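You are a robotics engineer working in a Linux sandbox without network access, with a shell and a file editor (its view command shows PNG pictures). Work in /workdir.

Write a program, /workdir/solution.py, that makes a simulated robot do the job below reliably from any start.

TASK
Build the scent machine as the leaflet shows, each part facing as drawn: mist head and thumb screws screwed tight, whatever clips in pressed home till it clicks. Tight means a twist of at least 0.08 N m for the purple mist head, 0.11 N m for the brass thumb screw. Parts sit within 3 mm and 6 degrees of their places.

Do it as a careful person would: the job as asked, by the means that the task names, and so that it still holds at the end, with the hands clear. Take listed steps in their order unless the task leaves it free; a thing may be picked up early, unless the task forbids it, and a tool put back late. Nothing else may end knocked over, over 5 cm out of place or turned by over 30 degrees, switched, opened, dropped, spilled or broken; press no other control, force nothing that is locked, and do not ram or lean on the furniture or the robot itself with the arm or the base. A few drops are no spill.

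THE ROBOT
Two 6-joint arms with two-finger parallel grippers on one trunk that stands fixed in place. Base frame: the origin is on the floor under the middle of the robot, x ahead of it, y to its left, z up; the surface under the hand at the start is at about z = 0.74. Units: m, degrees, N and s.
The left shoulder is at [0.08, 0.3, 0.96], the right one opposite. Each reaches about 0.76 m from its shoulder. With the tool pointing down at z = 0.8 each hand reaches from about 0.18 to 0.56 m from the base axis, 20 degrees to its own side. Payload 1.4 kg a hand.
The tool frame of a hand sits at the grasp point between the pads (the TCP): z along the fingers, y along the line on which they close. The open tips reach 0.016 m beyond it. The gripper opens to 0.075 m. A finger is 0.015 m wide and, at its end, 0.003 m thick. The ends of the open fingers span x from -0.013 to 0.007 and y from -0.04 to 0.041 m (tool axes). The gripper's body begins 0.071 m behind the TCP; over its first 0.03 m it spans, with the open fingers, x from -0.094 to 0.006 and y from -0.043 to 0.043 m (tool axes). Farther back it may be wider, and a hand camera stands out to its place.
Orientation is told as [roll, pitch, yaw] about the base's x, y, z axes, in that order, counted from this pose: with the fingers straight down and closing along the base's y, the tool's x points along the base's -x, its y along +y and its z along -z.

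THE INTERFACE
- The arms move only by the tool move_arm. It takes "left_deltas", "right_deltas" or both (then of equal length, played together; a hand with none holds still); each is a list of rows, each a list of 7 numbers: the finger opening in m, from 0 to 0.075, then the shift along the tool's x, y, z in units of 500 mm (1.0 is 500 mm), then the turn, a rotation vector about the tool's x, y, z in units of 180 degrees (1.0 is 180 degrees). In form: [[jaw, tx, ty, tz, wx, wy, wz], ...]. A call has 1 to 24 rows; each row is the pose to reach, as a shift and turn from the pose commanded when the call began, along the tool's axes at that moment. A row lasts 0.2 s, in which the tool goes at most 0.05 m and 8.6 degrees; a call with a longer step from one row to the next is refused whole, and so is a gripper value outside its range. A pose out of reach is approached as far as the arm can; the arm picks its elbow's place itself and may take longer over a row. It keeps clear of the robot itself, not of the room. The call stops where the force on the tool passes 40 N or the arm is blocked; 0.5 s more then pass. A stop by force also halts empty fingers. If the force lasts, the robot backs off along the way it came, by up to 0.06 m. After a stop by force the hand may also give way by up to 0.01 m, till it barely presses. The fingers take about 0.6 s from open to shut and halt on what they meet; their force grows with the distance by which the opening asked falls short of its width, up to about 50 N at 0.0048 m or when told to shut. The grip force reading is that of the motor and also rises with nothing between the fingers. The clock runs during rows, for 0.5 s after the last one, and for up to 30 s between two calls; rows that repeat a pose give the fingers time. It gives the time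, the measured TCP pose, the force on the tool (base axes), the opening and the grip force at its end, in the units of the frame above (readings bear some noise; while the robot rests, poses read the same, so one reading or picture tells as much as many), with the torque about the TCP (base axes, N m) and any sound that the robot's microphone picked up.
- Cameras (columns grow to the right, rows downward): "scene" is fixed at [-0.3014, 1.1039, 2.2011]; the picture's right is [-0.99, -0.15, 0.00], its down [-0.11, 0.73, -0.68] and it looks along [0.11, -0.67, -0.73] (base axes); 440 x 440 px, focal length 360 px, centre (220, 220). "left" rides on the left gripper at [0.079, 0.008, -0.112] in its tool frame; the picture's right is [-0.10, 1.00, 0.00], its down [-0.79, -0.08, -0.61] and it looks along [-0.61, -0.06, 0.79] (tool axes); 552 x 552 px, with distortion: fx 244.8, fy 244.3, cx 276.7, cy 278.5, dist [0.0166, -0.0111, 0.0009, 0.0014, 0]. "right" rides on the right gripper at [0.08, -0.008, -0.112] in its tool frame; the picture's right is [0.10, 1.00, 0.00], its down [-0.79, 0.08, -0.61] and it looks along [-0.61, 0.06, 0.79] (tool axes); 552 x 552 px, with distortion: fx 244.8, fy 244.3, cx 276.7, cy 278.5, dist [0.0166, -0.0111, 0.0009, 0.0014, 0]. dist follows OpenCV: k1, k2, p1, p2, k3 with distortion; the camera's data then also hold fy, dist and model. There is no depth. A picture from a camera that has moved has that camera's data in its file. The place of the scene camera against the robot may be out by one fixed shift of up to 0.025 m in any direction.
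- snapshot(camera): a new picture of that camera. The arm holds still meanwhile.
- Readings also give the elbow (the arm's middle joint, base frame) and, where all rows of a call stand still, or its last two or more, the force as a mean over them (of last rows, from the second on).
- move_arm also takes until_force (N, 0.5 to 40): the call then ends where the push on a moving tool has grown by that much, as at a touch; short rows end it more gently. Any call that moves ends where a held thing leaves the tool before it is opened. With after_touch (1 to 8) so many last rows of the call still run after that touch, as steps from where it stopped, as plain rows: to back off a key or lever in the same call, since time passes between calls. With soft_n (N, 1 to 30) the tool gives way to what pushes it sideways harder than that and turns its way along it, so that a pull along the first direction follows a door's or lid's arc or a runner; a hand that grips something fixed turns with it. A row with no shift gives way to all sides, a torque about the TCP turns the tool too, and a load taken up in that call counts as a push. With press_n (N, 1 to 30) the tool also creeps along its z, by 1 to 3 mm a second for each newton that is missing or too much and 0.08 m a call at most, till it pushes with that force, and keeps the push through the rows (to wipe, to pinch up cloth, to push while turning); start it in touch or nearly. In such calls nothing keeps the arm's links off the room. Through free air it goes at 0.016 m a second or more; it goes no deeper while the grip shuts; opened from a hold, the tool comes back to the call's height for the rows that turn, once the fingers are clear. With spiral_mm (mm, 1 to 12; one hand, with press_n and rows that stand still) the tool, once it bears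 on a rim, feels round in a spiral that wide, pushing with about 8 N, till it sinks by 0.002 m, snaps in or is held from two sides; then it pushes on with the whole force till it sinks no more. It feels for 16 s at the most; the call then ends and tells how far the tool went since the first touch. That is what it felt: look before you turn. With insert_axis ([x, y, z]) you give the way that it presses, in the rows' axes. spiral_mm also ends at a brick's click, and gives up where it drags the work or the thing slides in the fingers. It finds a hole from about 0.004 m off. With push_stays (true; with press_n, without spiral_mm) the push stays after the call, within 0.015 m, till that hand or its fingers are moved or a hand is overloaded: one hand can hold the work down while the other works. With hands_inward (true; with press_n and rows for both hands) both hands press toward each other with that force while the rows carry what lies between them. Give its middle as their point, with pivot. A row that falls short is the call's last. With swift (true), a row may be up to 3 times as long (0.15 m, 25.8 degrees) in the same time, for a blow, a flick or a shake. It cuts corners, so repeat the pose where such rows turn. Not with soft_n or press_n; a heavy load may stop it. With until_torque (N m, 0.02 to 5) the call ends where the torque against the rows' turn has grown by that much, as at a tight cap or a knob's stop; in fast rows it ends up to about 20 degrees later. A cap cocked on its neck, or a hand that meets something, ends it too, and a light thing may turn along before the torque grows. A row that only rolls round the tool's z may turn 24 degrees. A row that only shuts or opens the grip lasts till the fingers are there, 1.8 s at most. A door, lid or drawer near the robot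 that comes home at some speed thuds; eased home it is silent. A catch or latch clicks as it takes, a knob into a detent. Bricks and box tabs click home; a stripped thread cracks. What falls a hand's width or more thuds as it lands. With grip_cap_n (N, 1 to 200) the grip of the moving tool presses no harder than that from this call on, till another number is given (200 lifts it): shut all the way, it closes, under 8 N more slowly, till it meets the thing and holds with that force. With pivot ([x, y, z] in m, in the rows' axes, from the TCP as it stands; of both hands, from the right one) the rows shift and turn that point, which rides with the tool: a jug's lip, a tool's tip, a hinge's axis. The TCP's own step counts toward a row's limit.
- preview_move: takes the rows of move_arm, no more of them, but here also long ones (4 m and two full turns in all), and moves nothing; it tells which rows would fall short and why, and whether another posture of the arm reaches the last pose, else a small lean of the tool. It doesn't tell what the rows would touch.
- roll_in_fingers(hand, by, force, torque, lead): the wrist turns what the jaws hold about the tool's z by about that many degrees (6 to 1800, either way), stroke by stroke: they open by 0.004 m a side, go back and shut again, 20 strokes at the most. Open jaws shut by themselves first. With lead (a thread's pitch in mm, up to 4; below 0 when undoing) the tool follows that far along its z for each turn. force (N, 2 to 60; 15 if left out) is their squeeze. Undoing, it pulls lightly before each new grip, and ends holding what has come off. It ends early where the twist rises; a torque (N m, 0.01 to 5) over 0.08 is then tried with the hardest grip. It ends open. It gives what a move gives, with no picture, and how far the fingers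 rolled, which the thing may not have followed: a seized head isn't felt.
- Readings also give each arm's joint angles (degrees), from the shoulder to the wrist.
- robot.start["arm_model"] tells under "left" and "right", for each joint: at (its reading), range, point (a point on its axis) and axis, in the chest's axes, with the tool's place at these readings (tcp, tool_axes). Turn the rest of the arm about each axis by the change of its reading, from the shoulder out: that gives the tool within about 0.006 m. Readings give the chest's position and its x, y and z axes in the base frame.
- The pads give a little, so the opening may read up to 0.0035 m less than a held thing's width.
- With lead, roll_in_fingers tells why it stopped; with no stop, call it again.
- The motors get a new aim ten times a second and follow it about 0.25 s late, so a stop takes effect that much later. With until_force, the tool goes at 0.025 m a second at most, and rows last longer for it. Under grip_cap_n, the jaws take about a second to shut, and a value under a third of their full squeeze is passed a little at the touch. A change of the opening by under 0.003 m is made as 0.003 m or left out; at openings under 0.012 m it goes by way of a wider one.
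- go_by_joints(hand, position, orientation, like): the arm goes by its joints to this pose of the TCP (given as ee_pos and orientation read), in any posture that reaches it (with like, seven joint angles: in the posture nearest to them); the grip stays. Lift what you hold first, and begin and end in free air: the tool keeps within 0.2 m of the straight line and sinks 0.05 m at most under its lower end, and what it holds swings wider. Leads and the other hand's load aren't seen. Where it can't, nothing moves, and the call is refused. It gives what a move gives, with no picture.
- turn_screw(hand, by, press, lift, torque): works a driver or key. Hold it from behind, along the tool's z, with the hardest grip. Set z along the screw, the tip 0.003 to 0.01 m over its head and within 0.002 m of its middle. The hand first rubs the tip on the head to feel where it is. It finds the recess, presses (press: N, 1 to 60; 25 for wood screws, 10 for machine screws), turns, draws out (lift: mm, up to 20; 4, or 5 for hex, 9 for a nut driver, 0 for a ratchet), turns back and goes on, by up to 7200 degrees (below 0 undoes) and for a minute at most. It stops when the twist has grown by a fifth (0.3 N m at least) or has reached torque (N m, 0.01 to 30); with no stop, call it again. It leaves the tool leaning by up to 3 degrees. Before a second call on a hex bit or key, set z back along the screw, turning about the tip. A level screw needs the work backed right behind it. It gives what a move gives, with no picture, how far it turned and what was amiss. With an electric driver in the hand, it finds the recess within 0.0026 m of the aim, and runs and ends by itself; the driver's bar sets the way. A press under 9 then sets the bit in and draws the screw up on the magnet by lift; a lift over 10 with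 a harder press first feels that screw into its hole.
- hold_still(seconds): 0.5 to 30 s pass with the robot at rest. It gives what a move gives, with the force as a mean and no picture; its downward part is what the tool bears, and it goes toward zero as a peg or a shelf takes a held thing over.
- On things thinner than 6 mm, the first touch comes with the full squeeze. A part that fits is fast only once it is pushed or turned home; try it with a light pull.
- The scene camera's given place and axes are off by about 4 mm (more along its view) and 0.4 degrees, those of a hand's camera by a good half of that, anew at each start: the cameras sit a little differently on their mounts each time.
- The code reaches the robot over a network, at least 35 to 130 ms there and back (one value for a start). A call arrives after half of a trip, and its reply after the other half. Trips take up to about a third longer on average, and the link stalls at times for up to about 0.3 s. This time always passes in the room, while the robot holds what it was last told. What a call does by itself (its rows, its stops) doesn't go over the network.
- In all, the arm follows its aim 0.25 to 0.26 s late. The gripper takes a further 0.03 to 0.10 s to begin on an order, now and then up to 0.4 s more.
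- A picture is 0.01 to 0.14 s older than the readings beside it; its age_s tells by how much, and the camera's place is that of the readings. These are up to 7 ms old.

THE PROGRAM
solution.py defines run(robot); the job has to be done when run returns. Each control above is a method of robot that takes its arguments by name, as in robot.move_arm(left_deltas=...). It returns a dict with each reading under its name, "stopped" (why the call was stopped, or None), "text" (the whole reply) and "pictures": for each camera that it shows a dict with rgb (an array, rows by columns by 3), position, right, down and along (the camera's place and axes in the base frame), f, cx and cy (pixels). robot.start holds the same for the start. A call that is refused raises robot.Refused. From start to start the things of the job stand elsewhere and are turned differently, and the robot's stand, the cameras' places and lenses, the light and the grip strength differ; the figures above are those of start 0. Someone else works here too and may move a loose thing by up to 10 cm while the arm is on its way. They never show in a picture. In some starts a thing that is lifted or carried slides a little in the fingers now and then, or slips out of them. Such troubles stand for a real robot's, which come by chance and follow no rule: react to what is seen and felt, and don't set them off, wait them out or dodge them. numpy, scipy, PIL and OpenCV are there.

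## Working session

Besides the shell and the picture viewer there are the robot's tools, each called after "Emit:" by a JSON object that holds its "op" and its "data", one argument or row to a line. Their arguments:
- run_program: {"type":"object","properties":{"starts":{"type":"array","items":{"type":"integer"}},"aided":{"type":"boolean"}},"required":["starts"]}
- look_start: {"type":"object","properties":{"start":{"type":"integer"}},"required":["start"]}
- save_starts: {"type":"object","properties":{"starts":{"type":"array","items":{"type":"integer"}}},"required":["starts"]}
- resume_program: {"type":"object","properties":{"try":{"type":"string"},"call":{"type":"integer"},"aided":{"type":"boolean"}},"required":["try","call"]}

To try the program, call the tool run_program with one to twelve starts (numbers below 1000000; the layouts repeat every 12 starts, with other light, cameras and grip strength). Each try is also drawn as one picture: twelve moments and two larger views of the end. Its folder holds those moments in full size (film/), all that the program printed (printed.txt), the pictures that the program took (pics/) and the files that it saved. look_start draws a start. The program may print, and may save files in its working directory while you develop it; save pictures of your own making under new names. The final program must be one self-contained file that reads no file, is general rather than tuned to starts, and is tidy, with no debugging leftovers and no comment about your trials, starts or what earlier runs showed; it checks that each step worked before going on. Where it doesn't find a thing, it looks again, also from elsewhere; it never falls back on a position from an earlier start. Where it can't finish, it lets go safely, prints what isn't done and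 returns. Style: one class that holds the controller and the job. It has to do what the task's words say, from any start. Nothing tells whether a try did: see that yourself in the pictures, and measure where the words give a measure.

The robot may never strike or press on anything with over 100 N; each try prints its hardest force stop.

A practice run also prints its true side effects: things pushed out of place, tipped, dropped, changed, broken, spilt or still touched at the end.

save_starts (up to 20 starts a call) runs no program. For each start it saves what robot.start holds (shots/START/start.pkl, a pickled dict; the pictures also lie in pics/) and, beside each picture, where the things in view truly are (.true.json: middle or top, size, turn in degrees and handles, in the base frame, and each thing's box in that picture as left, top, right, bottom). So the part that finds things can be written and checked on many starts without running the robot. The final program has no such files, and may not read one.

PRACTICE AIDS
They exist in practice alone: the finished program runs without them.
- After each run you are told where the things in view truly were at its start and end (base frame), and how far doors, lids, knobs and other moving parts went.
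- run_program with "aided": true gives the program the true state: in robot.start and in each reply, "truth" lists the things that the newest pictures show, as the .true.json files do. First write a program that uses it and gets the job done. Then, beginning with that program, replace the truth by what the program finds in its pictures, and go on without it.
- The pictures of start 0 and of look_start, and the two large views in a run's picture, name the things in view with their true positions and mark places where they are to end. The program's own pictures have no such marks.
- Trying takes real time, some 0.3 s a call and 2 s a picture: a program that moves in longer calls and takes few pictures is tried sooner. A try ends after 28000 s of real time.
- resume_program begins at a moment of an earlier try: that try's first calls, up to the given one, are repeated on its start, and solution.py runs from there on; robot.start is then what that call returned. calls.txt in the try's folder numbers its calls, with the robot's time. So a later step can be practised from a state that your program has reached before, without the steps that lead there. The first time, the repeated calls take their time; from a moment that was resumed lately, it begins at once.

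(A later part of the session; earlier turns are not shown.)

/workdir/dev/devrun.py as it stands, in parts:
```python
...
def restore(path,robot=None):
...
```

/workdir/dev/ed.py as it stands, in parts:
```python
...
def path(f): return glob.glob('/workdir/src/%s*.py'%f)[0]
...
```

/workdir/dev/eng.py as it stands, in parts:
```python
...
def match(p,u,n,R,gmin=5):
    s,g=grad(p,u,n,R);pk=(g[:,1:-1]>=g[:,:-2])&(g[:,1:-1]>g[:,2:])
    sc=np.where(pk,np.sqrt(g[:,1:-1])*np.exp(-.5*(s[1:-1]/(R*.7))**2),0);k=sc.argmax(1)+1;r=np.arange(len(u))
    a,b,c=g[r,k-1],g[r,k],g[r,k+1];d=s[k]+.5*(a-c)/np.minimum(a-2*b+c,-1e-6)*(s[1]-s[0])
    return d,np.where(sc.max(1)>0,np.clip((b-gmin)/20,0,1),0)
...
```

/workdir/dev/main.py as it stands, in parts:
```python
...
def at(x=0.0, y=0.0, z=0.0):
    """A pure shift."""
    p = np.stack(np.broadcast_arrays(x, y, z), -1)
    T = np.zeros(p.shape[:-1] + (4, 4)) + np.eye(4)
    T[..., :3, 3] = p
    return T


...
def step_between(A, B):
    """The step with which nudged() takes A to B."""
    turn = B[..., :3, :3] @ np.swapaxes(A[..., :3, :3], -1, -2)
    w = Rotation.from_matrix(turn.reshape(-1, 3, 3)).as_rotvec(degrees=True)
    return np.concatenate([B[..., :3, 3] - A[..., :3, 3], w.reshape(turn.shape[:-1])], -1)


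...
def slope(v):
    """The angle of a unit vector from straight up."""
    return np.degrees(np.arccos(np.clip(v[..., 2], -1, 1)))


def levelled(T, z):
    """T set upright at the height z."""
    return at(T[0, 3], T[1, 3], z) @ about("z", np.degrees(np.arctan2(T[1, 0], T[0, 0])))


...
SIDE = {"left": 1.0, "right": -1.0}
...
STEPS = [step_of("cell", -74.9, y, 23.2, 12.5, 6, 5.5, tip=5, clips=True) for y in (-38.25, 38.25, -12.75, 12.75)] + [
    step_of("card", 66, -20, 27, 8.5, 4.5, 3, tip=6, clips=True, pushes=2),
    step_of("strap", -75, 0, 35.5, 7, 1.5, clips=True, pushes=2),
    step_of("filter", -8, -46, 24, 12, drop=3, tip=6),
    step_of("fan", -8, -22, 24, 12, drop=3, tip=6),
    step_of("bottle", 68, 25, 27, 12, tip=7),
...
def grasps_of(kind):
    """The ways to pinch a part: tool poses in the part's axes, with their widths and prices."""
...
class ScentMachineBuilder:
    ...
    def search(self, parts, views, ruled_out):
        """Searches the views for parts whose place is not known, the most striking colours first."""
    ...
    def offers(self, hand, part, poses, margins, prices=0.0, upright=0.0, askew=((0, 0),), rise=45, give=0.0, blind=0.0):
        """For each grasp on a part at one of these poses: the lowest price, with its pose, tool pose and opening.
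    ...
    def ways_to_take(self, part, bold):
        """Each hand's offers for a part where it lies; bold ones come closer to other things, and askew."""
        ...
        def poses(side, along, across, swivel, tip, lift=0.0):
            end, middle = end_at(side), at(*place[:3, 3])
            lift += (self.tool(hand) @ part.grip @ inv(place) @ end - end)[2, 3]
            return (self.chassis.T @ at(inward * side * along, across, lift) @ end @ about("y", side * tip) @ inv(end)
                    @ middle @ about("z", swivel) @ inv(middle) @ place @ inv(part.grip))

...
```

```bash
cd /workdir; cat > dev/sn.py <<'E'
import sys,glob,re,collections
R=collections.defaultdict(list)
for d in sorted(sum([glob.glob('/workdir/runs/%s_*'%a) for a in sys.argv[1:]],[])):
    L=[l.rstrip() for l in open(d+'/log.txt')];kind='';seq=[]
    for i,l in enumerate(L):
        if l.startswith('  STEP'):kind=l.split(None,2)[2]
        if l.startswith('  bear'):
            f=l.split()[1]
            if f=='7':continue
            c=L[i-1];F=re.search(r'F\[(.*?)\]',c).group(1).split(',')[2];w=re.search(r' w([\d.-]+)',c).group(1)
            nxt=L[i+1] if i+1<len(L) else ''
            more=i+2<len(L) and (L[i+2].startswith('  bear') or L[i+2].startswith('  behind'))
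            if 'snap' in c:R[kind].append('%s:%s%s(%d)'%(d[-2:],f,'f' if float(w)<2 else '',abs(float(F))))
            elif not more:R[kind].append('%s:NO%s%s(%d)'%(d[-2:],f,'f' if float(w)<2 else '',abs(float(F))))
        if l.startswith('  behind') and 'blocked' in L[i-1]:R[kind].append('%s:B%s'%(d[-2:],'snap' if 'snap' in L[i-1] else ''))
for k,v in R.items():print(k,' '.join(v))
E
python3 dev/sn.py 045 046 047 | cut -c1-1500
```

```text
cell 51:13f(10) 51:13f(11) 51:NO31(29) 51:NO31(30) 51:13f(11) 51:13(11) 54:13f(10) 54:13f(11) 54:13f(8) 54:13f(12) 55:13f(9) 55:13f(10) 55:13f(10) 55:13f(11) 56:13f(10) 56:13f(10) 56:13f(10) 56:13f(10) 57:13f(10) 57:13f(10) 57:13f(10) 57:13f(9) 58:13f(10) 58:13f(9) 58:13f(10) 58:13f(10) 59:13f(10) 59:13f(10) 59:13f(10) 59:13f(9) 60:13f(11) 60:13f(11) 60:13f(10) 60:13f(11) 61:13f(11) 61:13f(8) 61:13f(12) 61:13f(10) 62:13f(11) 62:NO31f(29) 62:13f(10) 62:13f(10) 62:13f(10) 63:13f(12) 63:13f(11) 63:13f(10) 64:13f(11) 64:13f(11) 64:13f(12) 64:13f(10) 65:13f(10) 65:13f(10) 65:13f(10) 65:13f(11) 66:13f(10) 66:13f(10) 66:13f(9) 66:13f(11) 67:13f(10) 67:13f(10) 67:13f(10) 67:13f(10) 68:13f(9) 68:13f(13) 68:13f(10) 68:13f(10)
card 51:NO13(3) 51:13(9) 54:13(11) 55:13(10) 56:13(11) 57:NO31(29) 57:13(10) 58:13(8) 59:13(9) 60:13(9) 61:13(9) 62:13(8) 63:13(10) 64:13(9) 65:13(10) 66:B 66:13(11) 67:13(10) 68:NO31(29) 68:NO31(28) 68:13f(9)
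strap 51:25(24) 54:19(19) 55:NO31(29) 55:NO31(29) 55:NO31f(30) 55:NO31f(28) 55:NO31f(29) 55:NO31f(29) 55:NO31f(29) 55:NO31f(30) 55:NO31f(29) 55:NO31f(29) 55:NO31f(29) 57:25(25) 58:25(24) 59:19(18) 60:NO31(30) 60:NO31(29) 60:NO31f(28) 60:NO31f(28) 62:B 62:B 62:B 62:B 62:B 62:B 62:B 62:B 62:B 62:B 62:B 62:B 62:B 62:B 63:25(24) 64:31(29) 66:19(18) 67:31(28) 68:19(16)
bridge 54:19(18) 58:19(19) 59:19(18) 60:B 60:19(18) 61:19(18) 63:31(23) 64:19(18) 65:19(18) 67:19(17) 68:Bsnap
wheel 54:31(28) 58:13(12) 59:19(18) 60:19(19) 61:NO31(28) 61:NO31(27) 61:NO31(28) 61:NO31(27) 61:19f(17) 63:B 63:19(18) 64:19(18) 65:19(19) 67:19(19)
nozzle 59:19(18) 60:19(17) 61:Bsnap 63:19(16) 64:NO25(23) 65:19(17) 67:19(16)
```

```bash
cd /workdir; python3 dev/ins.py 047 nozzle | grep ^64 | cut -c1-200 | head -24; python3 dev/lg.py 047_start64 1690 1880 'anchor|settled|vote|spot' | cut -c1-170 | head -60
```

```text
64 nozzle #1874  [ 68. 28. 101.] yaw 103 tilt 174.0 | 8.0 SP- 7.5 9.3 again
64 nozzle #1887  [ 69. 28. 101.] yaw 102 tilt 174.0 | 8.8 SP- 8.2 10.4 again
64 nozzle #1902  [ 70. 31. 100.] yaw 102 tilt 174.0 | 9.6 SP- 8.0 10.6 again
64 nozzle #1923  [ 67. 29. 103.] yaw 99 tilt 179.0 | 6.9 SP- 6.3 b13 b19 b25 2.8 again
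64 nozzle #1948  [ 68. 28. 102.] yaw 99 tilt 178.0 | 7.0 SP- 6.6 9.2 again
64 nozzle #2003  [68. 23. 98.] yaw 86 tilt 178.0 | 17.2 SP- 17.1 19.4 again
64 nozzle #2030  [68. 18. 98.] yaw 87 tilt 179.0 | 17.2 SP- 16.6 18.7 again
64 nozzle #2057  [66. 22. 98.] yaw 86 tilt 179.0 | 17.5 SP- 17.4 19.8 again
64 nozzle #2087  [69. 19. 98.] yaw 87 tilt 179.0 | 14.9 SP- 14.6 16.9 again
64 nozzle #2117  [68. 18. 98.] yaw 86 tilt 179.0 | 17.4 SP- 16.9 19.3 again
64 nozzle #2169  [68. 25. 98.] yaw -75 tilt 179.0 | 17.4 SP- 17.3 19.2 again
64 nozzle #2196  [70. 22. 98.] yaw -75 tilt 179.0 | 17.2 SP- 17.6 19.5 again
64 nozzle #2226  [64. 26. 98.] yaw -75 tilt 179.0 | 17.6 SP- 17.4 19.5 again
64 nozzle #2250  [72. 21. 98.] yaw -75 tilt 179.0 | 17.7 SP- 17.9 19.3 again
64 nozzle #2277  [67. 22. 98.] yaw -75 tilt 179.0 | 17.1 SP- 17.5 19.3 again
64 nozzle #2327  [68. 25. 98.] yaw -115 tilt 179.0 | 14.1 SP- 13.9 16.2 again
64 nozzle #2348  [70. 24. 98.] yaw -115 tilt 179.0 | 14.0 SP- 14.0 16.2 again
64 nozzle #2362  [68. 24. 98.] yaw -115 tilt 180.0 | 14.0 SP- 14.1 16.2 again
64 nozzle #2383  [69. 24. 98.] yaw -115 tilt 179.0 | 14.8 SP- 14.7 16.2 again
64 nozzle #2404  [68. 26. 98.] yaw -115 tilt 179.0 | 14.7 SP- 14.5 16.9 again
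64 nozzle #2455  [67. 22. 98.] yaw -143 tilt 178.0 | 15.4 SP- 15.1 17.5 again
64 nozzle #2476  [68. 25. 98.] yaw -143 tilt 178.0 | 15.7 SP- 15.2 17.7 again
64 nozzle #2497  [67. 24. 98.] yaw -143 tilt 178.0 | 15.7 SP- 15.4 18.1 again
64 nozzle #2518  [67. 24. 98.] yaw -143 tilt 178.0 | 16.0 SP- 16.1 18.4 again
1692 register 1.00 0.91 370.66 [ 0.41 -1.09 -0.13 -0.11 -0.08 -0.1 ]
#1695 t2681 r {n2, grip_cap_n: 200} F[0.3, -0.2, -0.5] w18.3 g59
#1696 t2682 r {n24, until_torque: 0.1265} F[0.0, 1.2, 2.0] w18.0 g59 row 4 (right hand): the torque grew by the amount asked
1696 turned 13.0 19.5 [0.06, -0.18, 0.0]
1701 register 3 0.88 609.16 [-0.57 0.24 0.97 0.52 -0.38 -0.39]
1703 register 3 0.82 486.88 [-0.27 -0.46 0.47 0.1 -0.44 0.19]
1703 is_in screw 1.39 0.88 [ 1.18 0.33 -0.38 0.08 -0.49 0. ]
1703 TRUE(ch) screw [ 96. -48. 79.] yaw 57 tilt 0.0
1703 TRUE(ch) screw [-33. 48. 80.] yaw -23 tilt 0.0
1703 DONE 15 screw
1703 CHECKPOINT s16 call 1703 clock 2692 real 2089 cpu 197
1703 STEP 16 wheel
1708 examine wheel [(1.02, 0.82, ([ 1.18, 1.35, -1.79, -1.01, 0.19, -0.31])), (1.02, 0.85, ([ 0.97, 1.63, -1.32, 0.12, 0.54, 141.76]))]
1708 plan wheel 2.0 left [] 22 [ 5.8 0. 12.7 ] tilts 19.3 20.0 z 87.0 [2.0, 20.4, inf, inf]
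1710 before wheel 0.64 0.61 [-0.41 1.04 -0.4 0.94 -0.1 0.08]
#1716 t2714 l {n2, grip_cap_n: 45} F[-2.0, 0.0, 2.6] w20.9 g40
1718 held wheel 0.89 0.68 [-0.8 -0.09 0.33 0.11 0.46 -0.02]
1721 register 5 0.76 438.41 [-0.4 -3.03 2. -0.52 0.11 0.06]
1721 held wheel 1.20 0.76 [-0.96 -0.11 0.54 0.1 0.01 -0.01]
1723 register 1 0.80 430.48 [ 0.11 -0.13 0.46 -0.17 0.13 -0.06]
1723 held wheel 1.27 0.79 [-1.02 -0.16 0.66 0.15 0.03 -0.01]
1728 register 1 0.82 414.64 [ 1.89 0.87 -0.51 0.17 0.06 0.38]
1728 held wheel 1.27 0.81 [-1.04 -0.17 0.71 0.16 0.01 -0.02]
1733 TRUE(ch) wheel [ 45. -46. 104.] yaw -157 tilt 0.0
1736 bear 7 [-2.2 0.9 -6.9 1.5 0.8 -0.2]
1736 lift [ 1.6 -3.6 6.0]
#1737 t2756 l {n6, press_n: 7, spiral_mm: 6} F[-3.3, 4.1, 10.4] w20.9 g41 the left went: [0.001, -0.0005, -0.0001]
1737 lift [ 3.7 -3.5 4.8 ]
1739 lift [ 2.6 -3.2 7.1]
1741 register 4 0.73 432.86 [-2.27 1.8 2.24 0.37 -0.3 0.1 ]
1741 held wheel 1.26 0.80 [-1.04 -0.14 0.54 0.18 0.47 -0.02]
1743 register 1 0.81 420.98 [ 0.65 -2.36 -1.74 -0.32 0.12 -0.39]
1743 held wheel 1.24 0.80 [-1.06 -0.17 0.6 0.24 0.55 -0.03]
1746 register 1 0.83 421.61 [ 0.47 -0.32 -0.52 0.09 0.07 0.04]
1746 held wheel 1.27 0.83 [-1.09 -0.18 0.66 0.27 0.55 -0.04]
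1751 TRUE(ch) wheel [ 45. -48. 102.] yaw -157 tilt 0.0
1757 bear 7 [-0.7 0.7 -1.1 0.2 0.1 -0.0]
1757 lift [ 1.2 -0.4 -2.2]
1758 bear 13 [-2.0 -0.1 -1.2 0.3 0.2 -0.0]
#1759 t2778 l {n6} F[0.0, -0.5, 18.6] w20.9 g40 heard: snap
1759 bear 19 [-3.0 0.8 -4.1 0.6 0.5 -0.0]
1764 register 3 0.80 366.85 [-1.37 -0.27 1.56 -0.38 0.27 0.16]
1766 register 3 0.62 492.97 [-1.18 0.32 2.66 -0.57 -0.49 -0.18]
1766 is_in wheel 1.24 0.80 [1.36 0.53 1.72 0.65 1.26 0. ]
1766 TRUE(ch) wheel [ 45. -47. 87.] yaw -157 tilt 0.0
1766 DONE 16 wheel
1766 CHECKPOINT s17 call 1766 clock 2788 real 2163 cpu 200
1766 STEP 17 nozzle
1770 examine nozzle [(0.98, 0.78, ([-1.04, 0.53, 2.56, -2.8 , -0.8 , -0.79])), (0.94, 0.79, ([ -1.35, 0.57, 3.13, 1.05, -1.73, 136.78]))]
1770 plan nozzle 12.0 bold right 2 22 [-9.5 0. 5.9] tilts 39.4 40.0 z 89.0 [inf, 20.4, inf, 23.3, 12.1]
1773 before nozzle 1.13 0.84 [0.87 2.37 0.37 0.86 0.07 0.08]
#1780 t2814 r {n2, grip_cap_n: 45} F[0.8, 1.7, 2.0] w20.6 g41
1782 held nozzle 0.90 0.89 [-0.29 -0.06 0.75 -0.11 0.38 0.18]
1782 handover 2.6 [520. 0. 150.] [ 0. 0.8 -0.5 ] [ 0.4 -0.9 -0.2] 22
1786 held nozzle 0.90 0.90 [-0.11 0.04 0.55 -0.28 0.84 0.28]
1788 before nozzle 0.93 0.93 [-0.08 -2.38 -2.72 -1.42 -0.85 0.42]
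#1794 t2839 l {n2, grip_cap_n: 45} F[-2.0, 1.4, 0.6] w21.2 g39
1799 held nozzle 0.89 0.89 [-0.36 0.26 -0.33 0.12 -7.74 0.11]
1799 TROUBLE the nozzle cannot be handed over as it is held
1803 put down 6.4 [461.1 236.2 16.7]
```

```bash
cd /workdir; grep -n -A4 '"nozzle"' src/b_shapes.py | head -30; grep -n -A28 "^def right_way_up" src/d_search.py; grep -n -A14 "^def oddness" src/e_plan.py;  python3 dev/lg.py 047_start64 1766 1876 'anchor|settled|vote|spot|register' | cut -c1-170 | tail -n +14 | head -40; python3 dev/lg.py 047_start64 1766 1850 >/dev/null; python3 - <<'E'
import pickle,zlib,sys
sys.path.insert(0,'/workdir/dev')
n,d=pickle.loads(zlib.decompress(open('/workdir/runs/047_start64/ck_s17.pkl','rb').read()))
for k,t in d['truth'].items():
    if 'nozzle' in k[0]:print(t)
E
```

```text
66:    "nozzle": solid([cylinder(22, -9.5, 1.5, None), cylinder(22, 1.5, 9.5, "white", top=10), disc(5, 9.5, "black")]),
67-}
68-# The ways in which each part can rest square on a flat top, the usual one first.
69:RESTING = {kind: about("x", [0, 90]) for kind in ("bottle", "pump", "nozzle", "filter", "fan", "wheel")} | {
70-    "strap": about("y", [0, 90]), "cell": about("y", [0, 90, 270]), "card": about("x", [90, 270, 0]),
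71-    "bridge": about("x", [0]), "mist head": about("x", [90, 0, 180]), "screw": about("x", [0, 90, 180]),
72-    "tube": about("x", [0, 90, 180])}
73-COVER_TO_TRAY = at(y=-69)  # the kit comes with the cover on the back half of the parts tray
206:def right_way_up(kind, views, T, up=(0, 0, 1)):
207-    """A part's pose, put right by its small features where its outline fits in several ways, else with its top up."""
208-    side = {"bridge": holes_side, "bottle": neck_side, "filter": pleats_way}.get(kind)
209-    poses = (T @ side(views, T) if side else T) @ LOOK_ALIKE.get(kind, np.eye(4)[None])
210-    return poses[(poses[:, :3, 2] @ up).argmax()]
211-
212-
213-def dips_in(image, size):
214-    """By how much each pixel is darker than those around it, within that size, on all sides."""
215-    slant = np.eye(int(0.35 * size) * 2 + 1)
216-    lines = np.ones((1, size)), np.ones((size, 1)), slant, slant[::-1]
217-    return np.min([cv2.morphologyEx(image, cv2.MORPH_CLOSE, line.astype("u1")) for line in lines], 0) - image
218-
219-
220-def signs_of(kind, view):
221-    """How much each pixel suggests a part: by its colour, the nozzle also by its hole and the fan by its hub."""
222-    colour, grey = main_colour(SHAPES[kind]), view.image.min(2).astype("f4") / 64
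223-    fits = colour_table()[view.codes, COLOUR_INDEX[colour]]
224-    signs = cv2.blur(fits, (3, 3))
225-    if colour in ("white", "black"):
226-        signs -= cv2.medianBlur((255 * fits).astype("u1"), 61) / 255
227-    if kind == "nozzle":
228-        return 0.25 * signs + cv2.dilate(np.clip(dips_in(grey, 13) / 50, 0, 1), np.ones((5, 5)))
229-    if kind == "fan":
230-        return 0.3 * signs + 2 * cv2.blur(fits, (35, 35)) * np.clip(dips_in(-cv2.blur(grey, (5, 5)), 31) / 50, 0, 1)
231-    return signs
232-
233-
234-def calibrate(errors, sightings, mounts):
54:def oddness(kind, T):
55-    """How unusual it is for a part to lie at T."""
56-    up = T[2, :3]
57-    square = [np.abs(SYMMETRY[kind][:, :3, :3] @ turn[2, :3] - up).max(1).min() < 0.1 for turn in RESTING[kind]]
58-    tumbled = 0.1 - 0.07 * any(square) + (kind in ("bottle", "pump", "nozzle")) * (0.1 + 0.3 * (up[2] < -0.5))
59-    return tumbled * (not square[0]) + 0.25 * (T[2, 3] > 70)
60-
61-
62-@lru_cache
63-def hand_skin():
64-    """Points on the shut gripper, near its tips and farther back; a fourth number tells which finger each is on."""
65-    tips, shanks = finger_pieces(0, 3), finger_pieces(0)
66-    near = skin(tips, 3.5)
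67-    far = skin([piece for piece in shanks if piece.corners[..., 2].max() < -8], 9)
68-    body = skin(HAND_BODY, 16)
#1794 t2839 l {n2, grip_cap_n: 45} F[-2.0, 1.4, 0.6] w21.2 g39
1799 held nozzle 0.89 0.89 [-0.36 0.26 -0.33 0.12 -7.74 0.11]
1799 TROUBLE the nozzle cannot be handed over as it is held
1803 put down 6.4 [461.1 236.2 16.7]
1815 examine nozzle [(0.47, 0.45, ([ 4.03, 1.53, 1.38, -9.83, -0.05, -5.38])), (0.58, 0.53, ([ 10.63, 2.3 , -3.33, -162.62, -41.87, -39.73]))]
1819 examine nozzle [(0.91, 0.81, ([-3.36, -2.45, 6.04, 0.47, -1.01, -0.5 ])), (0.46, 0.39, ([ 1.25, 7.01, -3.8 , 1.73, -0.13, 78.48]))]
1819 plan nozzle 10.3 bold right 2 22 [9.3 0. 2.9] tilts 49.4 50.0 z 89.0 [inf, 20.2, inf, 21.3, 10.3]
1823 before nozzle 0.85 0.75 [-0.12 4.72 1.62 0.85 -0.73 -0. ]
#1827 t2899 r {n2, grip_cap_n: 45} F[1.6, 0.6, 0.1] w21.2 g41
1829 held nozzle 0.72 0.75 [ 0.6 0.2 -0.41 -0.26 3.08 0.14]
1829 handover 1.0 [520. -50. 150.] [ 0. 0.8 -0.5 ] [ 0.5 -0.8 -0.2] 22
1834 held nozzle 0.59 0.59 [ 0.6 -0.05 -0.91 -0.06 1.96 0.14]
1836 before nozzle 0.77 0.77 [ 0.02 -4.55 -2.19 -2.36 0.04 -0.46]
#1841 t2926 l {n2, grip_cap_n: 45} F[-1.2, 2.4, 0.5] w20.6 g41
1849 held nozzle 0.66 0.52 [-1.2 0.14 -0.54 -0.09 -4.6 -0.04] slid 0.86 0.73 [ 5.67 0.76 3.28 -0.69 -5.12 0.19]
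1849 handover 5.0 [520. 0. 150.] [ 0.3 -0.9 0. ] [-0.0 0.9 -0.4] 22
1853 held nozzle 0.81 0.71 [ 0.09 0.03 -0.16 -0.04 0. 0.02]
1855 before nozzle 0.52 0.44 [ 7.74 3.7 5.2 0.12 0.31 -0.78]
#1859 t2956 r {n2, grip_cap_n: 45} F[-0.8, -0.9, 0.4] w21.2 g41
1864 held nozzle 0.62 0.51 [ 0.43 -0.47 -0.39 0.05 -5.1 0.24]
1867 held nozzle 0.65 0.57 [ 0.46 -0.57 -0.35 0.04 -4.96 0.3 ]
1869 held nozzle 0.66 0.58 [ 0.85 -0.68 -0.95 -0.02 -4.99 0.39]
1875 held nozzle 0.68 0.60 [ 1.02 -0.68 -1.27 -0.14 -5.25 0.44]
1875 TRUE(ch) nozzle [ 68. 28. 101.] yaw 103 tilt 174.0
{'name': 'silver nozzle', 'centre': [0.543, 0.086, 0.749], 'size': [0.022, 0.022, 0.019], 'yaw': 13.0, 'tilt': 0, 'foot_top_z': [0.74, 0.759]}
```

View /workdir/pics/m.png

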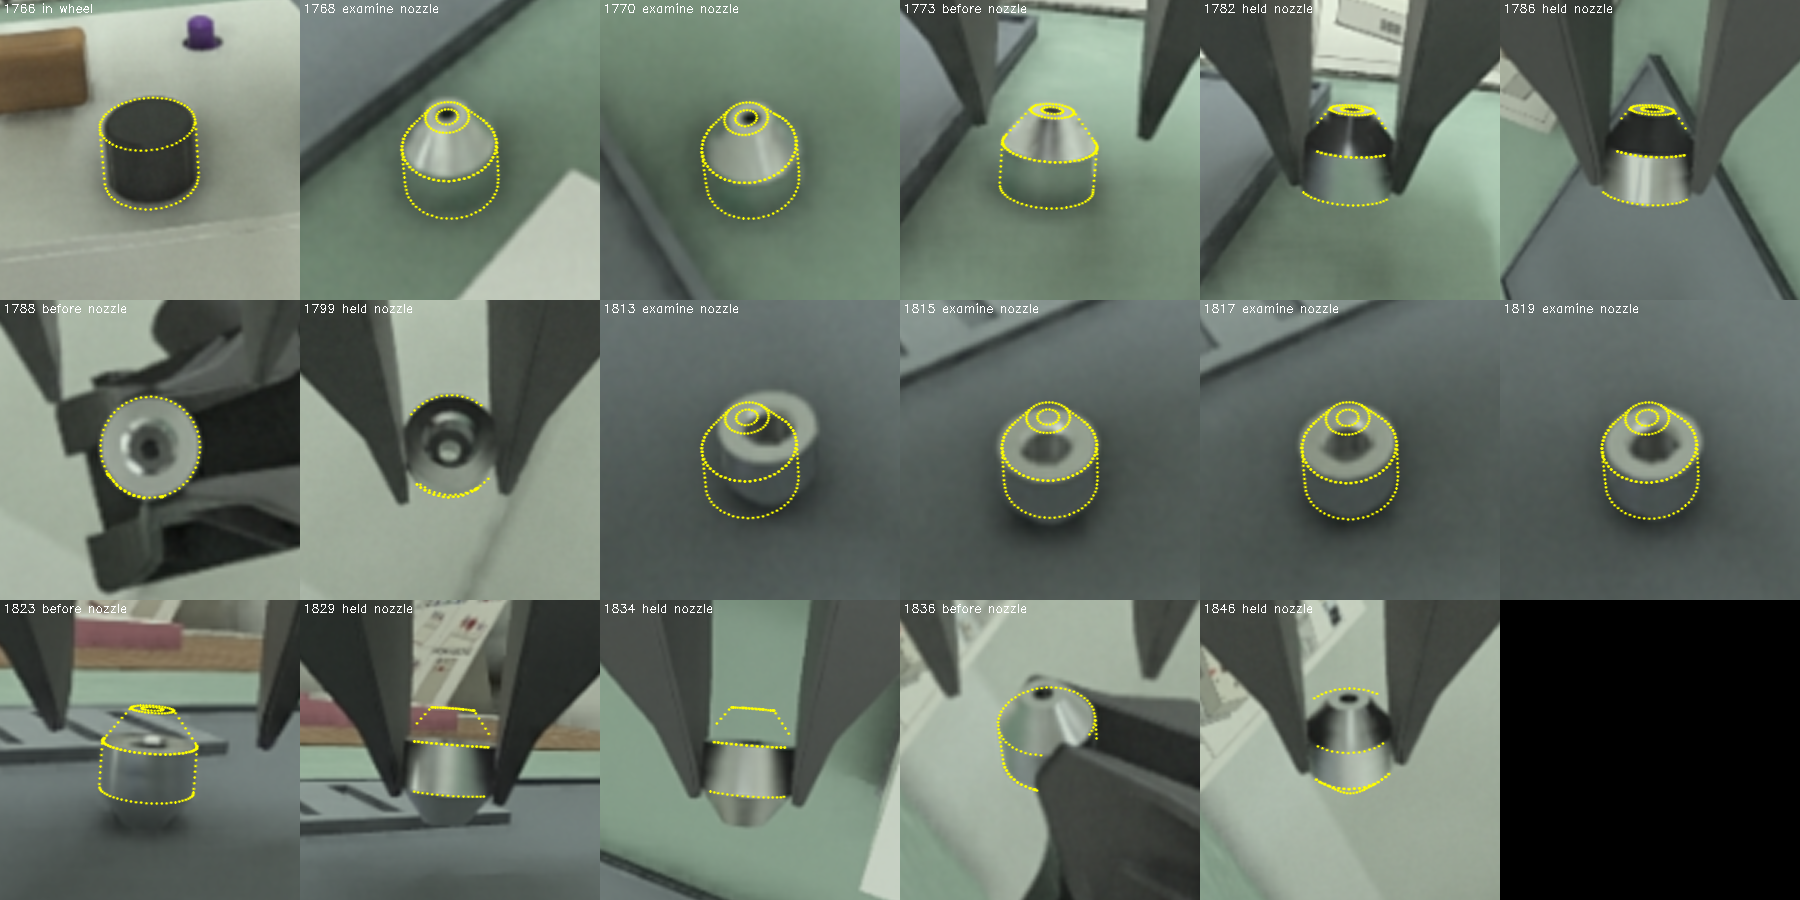

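```bash
cd /workdir; grep -h "plan nozzle" runs/04[67]_*/log.txt | cut -c1-120 | head -24; grep -n -A16 "^def crowding" src/e_plan.py; cat > /tmp/t1.py <<'E'
import sys;sys.path.insert(0,'/workdir/dev')
from devrun import *
for n in sys.argv[1:]:
    b=restore('/workdir/runs/%s/ck_s17.pkl'%n);part=b.parts[-1];step=STEPS[-1];g=grasps_of('nozzle')
    print(n,'chassis',step_between(np.eye(4),b.chassis.T),'nozzle',part.T[:3,3],'place',(b.chassis.T@step.place)[:3,3])
    part.T=levelled(part.T,9.5 if part.T[2,3]<13 else 15.5)
    tilt=np.round(slope(-g.poses[:,:3,2]))*np.sign(g.poses[:,2,0]+1e-6)
    goals=(at(z=np.array([0,1]))[:,None]@b.chassis.T@step.place@part.turns).reshape(-1,4,4)
    for hand in SIDE:
        th=b.offers(hand,part,goals,[(4,0),(2,.5)],0,1,rise=step.rim+38);he=b.ways_to_take(part,False)[hand]
        for name,o in (('here',he),('there',th)):
            print(hand,name,{t:round((o.cost+g.prices)[tilt==t].min(),1) for t in sorted(set(tilt)) if np.isfinite(o.cost[tilt==t].min())})
E
python3 /tmp/t1.py 047_start64 047_start61 047_start60
```

```text
  plan nozzle 5.99 bold left [] 22 [-5.86  0.    8.7 ] tilts 17.22 20.00 z 89.00 [6.0, 23.8, inf, inf]
  plan nozzle 3.55  right [] 22 [5.86 0.   8.7 ] tilts 20.33 20.00 z 89.00 [5.0, 21.1, 3.5, 22.1]
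  plan nozzle 4.37  right [] 22 [5.86 0.   8.7 ] tilts 20.96 20.00 z 89.00 [5.2, 21.2, 4.4, 23.7]
  plan nozzle 3.48  right [] 22 [5.86 0.   8.7 ] tilts 20.21 20.00 z 89.00 [5.1, 22.0, 3.5, 22.8]
  plan nozzle 4.85  right [] 22 [-5.86  0.    8.7 ] tilts 19.48 20.00 z 89.00 [6.1, 22.4, 4.9, 24.2]
  plan nozzle 3.67  right [] 22 [5.86 0.   8.7 ] tilts 20.02 20.00 z 89.00 [5.8, 21.9, 3.7, 23.0]
  plan nozzle 4.32  right [] 22 [-5.86  0.    8.7 ] tilts 18.81 20.00 z 89.00 [inf, 22.6, 4.3, 23.7]
  plan nozzle 0.80  left [] 22 [0.43 0.   8.09] tilts 8.35 10.00 z 89.00 [0.8, 20.4, inf, inf]
  plan nozzle 4.12  left [] 22 [5.2  0.   9.01] tilts 29.83 30.00 z 89.00 [4.1, 20.4, inf, inf]
  plan nozzle 5.88  left [] 22 [-7.8   0.    7.51] tilts 29.97 30.00 z 90.00 [5.9, 21.1, inf, inf]
  plan nozzle 8.41 bold left [] 22 [7.8  0.   7.51] tilts 29.93 30.00 z 90.00 [8.4, 20.5, inf, inf]
  plan nozzle 8.43 bold left [] 22 [7.8  0.   7.51] tilts 27.67 30.00 z 90.00 [8.4, 20.6, inf, 25.8]
  plan nozzle 14.38 bold right 2 22 [-9.39  0.    2.92] tilts 49.62 50.00 z 89.00 [inf, 20.6, inf, 25.6, 14.4]
  plan nozzle 24.12 bold left None 22 [-2.35  0.    7.85] tilts 19.46 20.00 z 89.00 [inf, 24.1, inf, inf]
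  plan nozzle 0.40  right [] 22 [-1.5  0.   8. ] tilts 0.58 0.00 z 89.00 [4.6, 20.4, 0.4, 20.4]
  plan nozzle 12.06 bold right 2 22 [-9.51  0.    5.99] tilts 39.42 40.00 z 89.00 [inf, 20.4, inf, 23.3, 12.1]
  plan nozzle 10.35 bold right 2 22 [9.39 0.   2.92] tilts 49.43 50.00 z 89.00 [inf, 20.2, inf, 21.3, 10.3]
  plan nozzle 0.71  right [] 22 [-1.5  0.   8. ] tilts 0.17 0.00 z 89.00 [inf, inf, 0.7, 20.3]
  plan nozzle 0.85  right [] 22 [1.5 0.  8. ] tilts 0.17 0.00 z 89.00 [inf, inf, 0.8, 20.2]
  plan nozzle 0.82  right [] 22 [-0.43  0.    8.09] tilts 10.00 10.00 z 89.00 [inf, inf, 0.8, 20.1]
  plan nozzle 0.92  right [] 22 [0.43 0.   8.09] tilts 9.81 10.00 z 89.00 [inf, inf, 0.9, 20.5]
  plan nozzle 0.49  right [] 22 [-1.5  0.   8. ] tilts 0.29 0.00 z 89.00 [inf, inf, 0.5, 20.3]
  plan nozzle 1.34  right [] 22 [0.43 0.   8.09] tilts 9.79 10.00 z 89.00 [inf, inf, 1.3, 20.7]
  plan nozzle 1.77  right [] 22 [3.73 0.   9.54] tilts 9.81 10.00 z 89.00 [inf, inf, 1.8, 20.4]
79:def crowding(room, T, jaw, give=0.0):
80-    """A price for how tightly the gripper is hemmed in at each pose; infinite where it collides.
81-
82-    give: by how much the fingertips may be aimed into what lies under them, as the arm is soft.
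83-    """
84-    price, jaw = np.full(len(T), np.inf), np.broadcast_to(jaw, len(T))
85-    left = np.flatnonzero(gap_over(room[1], apply(T, hand_points(jaw, 9)[0])) > -give)
86-    near, far = (apply(T[left], points) for points in hand_points(jaw[left]))
87-    for fine, coarse, gap, cost in ((1, 5, 0.5 - give, 3), (1, 5, 0.5, 1.5), (3, 8, 0.5, 0.5), (6, 12, 0.5, 0)):
88-        free = (gap_over(room[fine], near) >= gap) & (gap_over(room[coarse], far) >= coarse / 2)
89-        left, near, far = left[free], near[free], far[free]
90-        price[left] = cost
91-    return price
92-
93-
94-def hands_apart(relative, jaw, other_jaw):
95-    """The gap between a gripper and another one at each of these poses relative to it."""
047_start64 chassis [418.8  -94.74   0.    -0.    -0.   -90.66] nozzle [533.37  81.28   9.75] place [ 443.01 -163.02   89.  ]
left here {-20.0: 1.4, -10.0: 2.1, 0.0: 0.4, 10.0: 0.4, 20.0: 1.9}
left there {}
right here {}
right there {-30.0: 2.3, -20.0: 1.8, -10.0: 0.7, 0.0: 0.4, 10.0: 0.7, 20.0: 1.0, 30.0: 1.5, 40.0: 2.6}
047_start61 chassis [432.37 -76.65   0.    -0.    -0.   -90.14] nozzle [502.05  86.81  11.46] place [ 457.2  -144.71   89.  ]
left here {-20.0: 1.9, -10.0: 1.8, 0.0: 2.5}
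left there {-30.0: 3.1}
right here {}
right there {-30.0: 2.3, -20.0: 1.8, -10.0: 0.7, 0.0: 0.4, 10.0: 0.7, 20.0: 1.0, 30.0: 1.5, 40.0: 2.6}
047_start60 chassis [397.69 -86.56   0.    -0.    -0.   -90.53] nozzle [403.53 340.22  10.82] place [ 422.06 -154.79   89.  ]
left here {-20.0: 1.4, -10.0: 1.2, 0.0: 0.4, 10.0: 0.4, 20.0: 0.6, 30.0: 0.8}
left there {-30.0: 2.3, 30.0: 2.9}
right here {}
right there {-30.0: 2.3, -20.0: 1.8, -10.0: 0.7, 0.0: 0.4, 10.0: 0.7, 20.0: 1.0, 30.0: 1.5, 40.0: 2.6}
```

```bash
cd /workdir; python3 - <<'E'
import glob,re,collections
R=collections.defaultdict(list)
for d in sorted(glob.glob('runs/04[67]_*')):
    first=False;cur=None
    for l in open(d+'/log.txt'):
        if l.startswith('  STEP'):kind=l.split(None,2)[2].strip();first=True
        m=re.match(r'  plan ([a-z ]+) ([\d.]+|inf) (bold)? ?(left|right) (\S+)',l)
        if m and first:
            cur=[d[-2:],float(m.group(2)),{'[]':0,'None':'N'}.get(m.group(5),m.group(5)),0];R[kind].append(cur);first=False
        if l.startswith('  TROUBLE') and cur and not first and 'tight' not in l:cur[3]+=1
for k,v in R.items():print(k,' '.join('%.0f%s%s'%(c[1],'' if c[2]==0 else 'h'+c[2],'!%d'%c[3] if c[3] else '') for c in v))
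E
python3 dev/lg.py 047_start66 655 680 'anchor|settled|vote|spot' | cut -c1-170 | tail -12; python3 dev/lg.py 047_start67 575 760 'anchor|settled|vote|spot|lift|held|slid|dip|^#' | cut -c1-150 | head -70
```

```text
cell 7 4 1 4 6 10 3!1 2 5 11h1 2 4 4 6 6!1 7!2 8 10 5!1 1 4 4 6 7h1 5 6 2 3 6 6 1 5 4 6!1 5 7 4 12!1 5 6h1 4 5!2 2 1 7 6!1 8h1 3!1 7 4 5 2 6!1 9 1 2 5 5 2 6
card 6h1 8h1 6h1 19h2!8 8h2 8h2!3 8h2 11h2 6h1 8h2!2 8h2 10h2 6h1!2 6h1 6h1
strap 2 4!10 4 5 4 4 4!3 4 11h1!14 4 4 4 2 4 4
filter 1 0 0 0 1 0 0 0 4 0 1 0 0
fan 2 2 3!1 1 5h1!1 1 1 11h1!1 5h1 2 3 2!1 2
bottle 2 1 0 0 2 2 0 1!1 1 1!1 2 2!3 1
pump 2!1 2 4 1 2 2 1 3!1 4 4 4 2
tube 1 1 0 2 0 3 3 0 0 1 0 1
bridge 8!1 6 2 2 2 1!2 1 3 6 1 1 6!14
mist head 5h1 5h1!1 7h1 6h1 5h1!1 4 5 4 4 6 4!10
cover 2 2 3 2 2 2 3 2!3 3 2 2
screw 5 0 4 2!10 1!9 4!3 3!2 3!1 0 4 0 1 4!1 0 0 9h1 10h1 8 4 3 4
wheel 2!1 1 0 1 2!1 1!1 2 1 6h1!1
nozzle 6 4!5 1 4 6!14 0 12h2!14 1 2
675 self.locate(part)
675 ~~~~~~~~~~~^^^^^^
675 File "/workdir/dev/main.py", line 1612, in locate
675 self.hunt([part], [], views, np.inf)
675 ~~~~~~~~~^^^^^^^^^^^^^^^^^^^^^^^^^^^
675 File "/workdir/dev/main.py", line 1572, in hunt
675 self.search(missing, [*views, *close], ruled_out)
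675 ~~~~~~~~~~~^^^^^^^^^^^^^^^^^^^^^^^^^^^^^^^^^^^^^^
675 File "/workdir/dev/main.py", line 1304, in search
675 ^^^^^^^^^^^^^^^^^^^^^^^^
675AttributeError: float object has no attribute astype
675
577 register 5 0.62 903.99 [-0.38 0.13 3.04 0.43 0.14 0.16]
579 register 1 0.70 815.86 [ 0.39 -1.37 -0.19 -0.08 0.18 -0.06]
585 register 1 0.72 777.60 [-0.01 0.69 0.52 -0.03 -0.07 0.03]
587 TRUE(ch) fan [ -4. -21. 43.] yaw 179 tilt 1.0
609 register 3 0.61 922.72 [-0.82 0.97 3.1 0.52 0.24 0. ]
611 register 3 0.32 1475.06 [ 0.03 -0.45 3.08 -0.65 -0.44 1.17]
611 TROUBLE the machine is not where it was
620 large chassis (0.7843313876206051, ([ 2.62, -4.51, -0.29, -0.05, -0.12, -0.0]))
622 register 3 0.74 1445.51 [-0.6 -1.46 2.61 -0.19 -0.15 0.01]
624 register 3 0.77 1542.72 [ 0.8 0.73 1.31 -0.51 -0.07 0.1 ]
624 is_in fan 1.06 0.83 [ 0.85 -0.45 -0.65 0.52 -0.15 -0.24]
624 TRUE(ch) fan [ -8. -22. 24.] yaw -180 tilt 0.0
624 DONE 7 fan
624 CHECKPOINT s8 call 624 clock 1055 real 981 cpu 155
624 STEP 8 bottle
629 examine bottle [(1.0, 0.59, ([-1.63, -1.3 , 1.25, 1.45, -1.04, 0.34])), (1.04, 0.6, ([-1.61, -1.22, 1.41, 1.43, -1.31, 90.37]))]
629 plan bottle 1.9 right [] 35.0 [-6.8 0. 11.7] tilts 30.4 30.0 z 27.0 [inf, inf, 2.0, 20.5]
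631 before bottle 1.11 0.64 [ 0.37 0.99 -0.51 -0.12 -1.09 -0.56]
642 register 5 0.31 737.20 [ 7.1 7.77 -0.38 0.96 1.97 2.09]
642 TROUBLE the machine is not where it was
646 put down 4.0 [ 614. -136. 22.5]
660 large chassis (0.8289645777122435, ([-0.32, -1.26, -0.8 , 0.1 , -0.03, 0.0]))
665 examine bottle [(1.04, 0.69, ([ 0.57, -1.02, -1.26, -0.97, -1.22, 0.16])), (1.08, 0.7, ([ 1.22, -1.2 , -2.24, 3.14, -0.08, -179.79]))]
665 plan bottle 2.2 right [] 35.0 [4.8 0. 8.3] tilts 31.6 30.0 z 27.0 [inf, inf, 2.3, 20.5]
667 before bottle 1.13 0.74 [ 1.29 1.43 -0.27 0.72 1.52 0.45]
676 register 5 0.31 746.62 [ 7.85 9.06 -8.23 -2.84 0.38 0.67]
676 TROUBLE the machine is not where it was
680 put down 4.0 [ 618. -140. 22.5]
694 large chassis (0.815172292128832, ([-0.07, 0.35, 0.31, 0.06, 0.13, -0.1]))
699 examine bottle [(0.99, 0.67, ([-1.56, 2.66, -1.65, -0.17, 0.8 , -1.38])), (1.03, 0.68, ([ -1.51, 2.68, -1.75, -0.04, 0.71, -91.36]))]
699 plan bottle 2.6 right [] 35.0 [4.8 0. 8.3] tilts 29.6 30.0 z 27.0 [inf, inf, 2.6, 20.9]
701 before bottle 1.08 0.67 [ 2.48 -1.62 -0.14 0.66 0.96 2.63]
713 register 5 0.28 754.38 [ 6.62 11.94 -5.41 0.03 0.36 1.76]
713 TROUBLE the machine is not where it was
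717 put down 4.0 [ 614. -136. 22.5]
731 large chassis (0.8053334431196848, ([ 1.19, 1.26, -0.47, -0.25, 0.06, 0.0]))
736 examine bottle [(0.97, 0.62, ([-1.26, 2.4 , -0.74, -0.71, 1.1 , -1.34])), (0.97, 0.62, ([-1.46, 2.53, -0.69, -0.75, 0.46, -1.48]))]
736 plan bottle 2.2 right [] 35.0 [-4.8 0. 8.3] tilts 30.1 30.0 z 27.0 [inf, inf, 2.2, 20.6]
738 before bottle 1.07 0.64 [ 2.37 -4.26 -0.37 0.88 0.01 1.35]
748 register 5 0.65 895.23 [-2.14 3.21 2.9 0.33 -0.03 -0.11]
750 register 1 0.64 763.51 [-0.48 1.15 -0.22 -0.03 -0.09 0.05]
752 register 1 0.66 778.70 [ 0.41 -0.12 0.59 -0.01 0.01 -0.11]
752 TRUE(ch) bottle [69. 22. 44.] yaw -91 tilt 2.0
```

```bash
cd /workdir; python3 - <<'E'
import glob,cv2,numpy as np
F=sorted(glob.glob('runs/047_start6[357]/c/*lost.png'));print([f[9:] for f in F])
ims=[cv2.resize(cv2.imread(f),(400,400)) for f in F[:12]]
while len(ims)%4:ims.append(ims[0]*0)
cv2.imwrite('pics/m.png',np.vstack([np.hstack(ims[i:i+4]) for i in range(0,len(ims),4)]))
E
grep -B1 "machine is not" runs/047_start6[357]/log.txt | grep register | cut -c10-120
```

```text
['start63/c/0622_lost.png', 'start63/c/0711_lost.png', 'start65/c/0238_lost.png', 'start67/c/0611_lost.png', 'start67/c/0642_lost.png', 'start67/c/0676_lost.png', 'start67/c/0713_lost.png', 'start67/c/0998_lost.png', 'start67/c/1042_lost.png', 'start67/c/1073_lost.png', 'start67/c/1109_lost.png']
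start63/log.txt-  register 5 0.43 1224.05 [-1.41 -8.44  3.76 -0.15 -0.18  0.35]
start63/log.txt-  register 5 0.34 838.92 [ 1.09  4.24 -2.8   3.02 -1.39 -1.53]
start65/log.txt-  register 5 0.29 1066.42 [ 1.48  1.93  2.14  1.58 -0.42 -0.51]
start67/log.txt-  register 3 0.32 1475.06 [ 0.03 -0.45  3.08 -0.65 -0.44  1.17]
start67/log.txt-  register 5 0.31 737.20 [ 7.1   7.77 -0.38  0.96  1.97  2.09]
start67/log.txt-  register 5 0.31 746.62 [ 7.85  9.06 -8.23 -2.84  0.38  0.67]
start67/log.txt-  register 5 0.28 754.38 [ 6.62 11.94 -5.41  0.03  0.36  1.76]
start67/log.txt-  register 1.00 0.19 1130.78 [15.79  5.29 -6.82 -1.82 -0.35 -2.39]
start67/log.txt-  register 3 0.33 975.53 [-5.45 -2.79  7.91  0.79  1.23  0.31]
start67/log.txt-  register 5 0.43 887.69 [-2.6   2.2  -0.79  0.39  0.07 -0.23]
start67/log.txt-  register 5 0.41 869.86 [-2.46  2.09 -0.6   0.46  0.07 -0.46]
```

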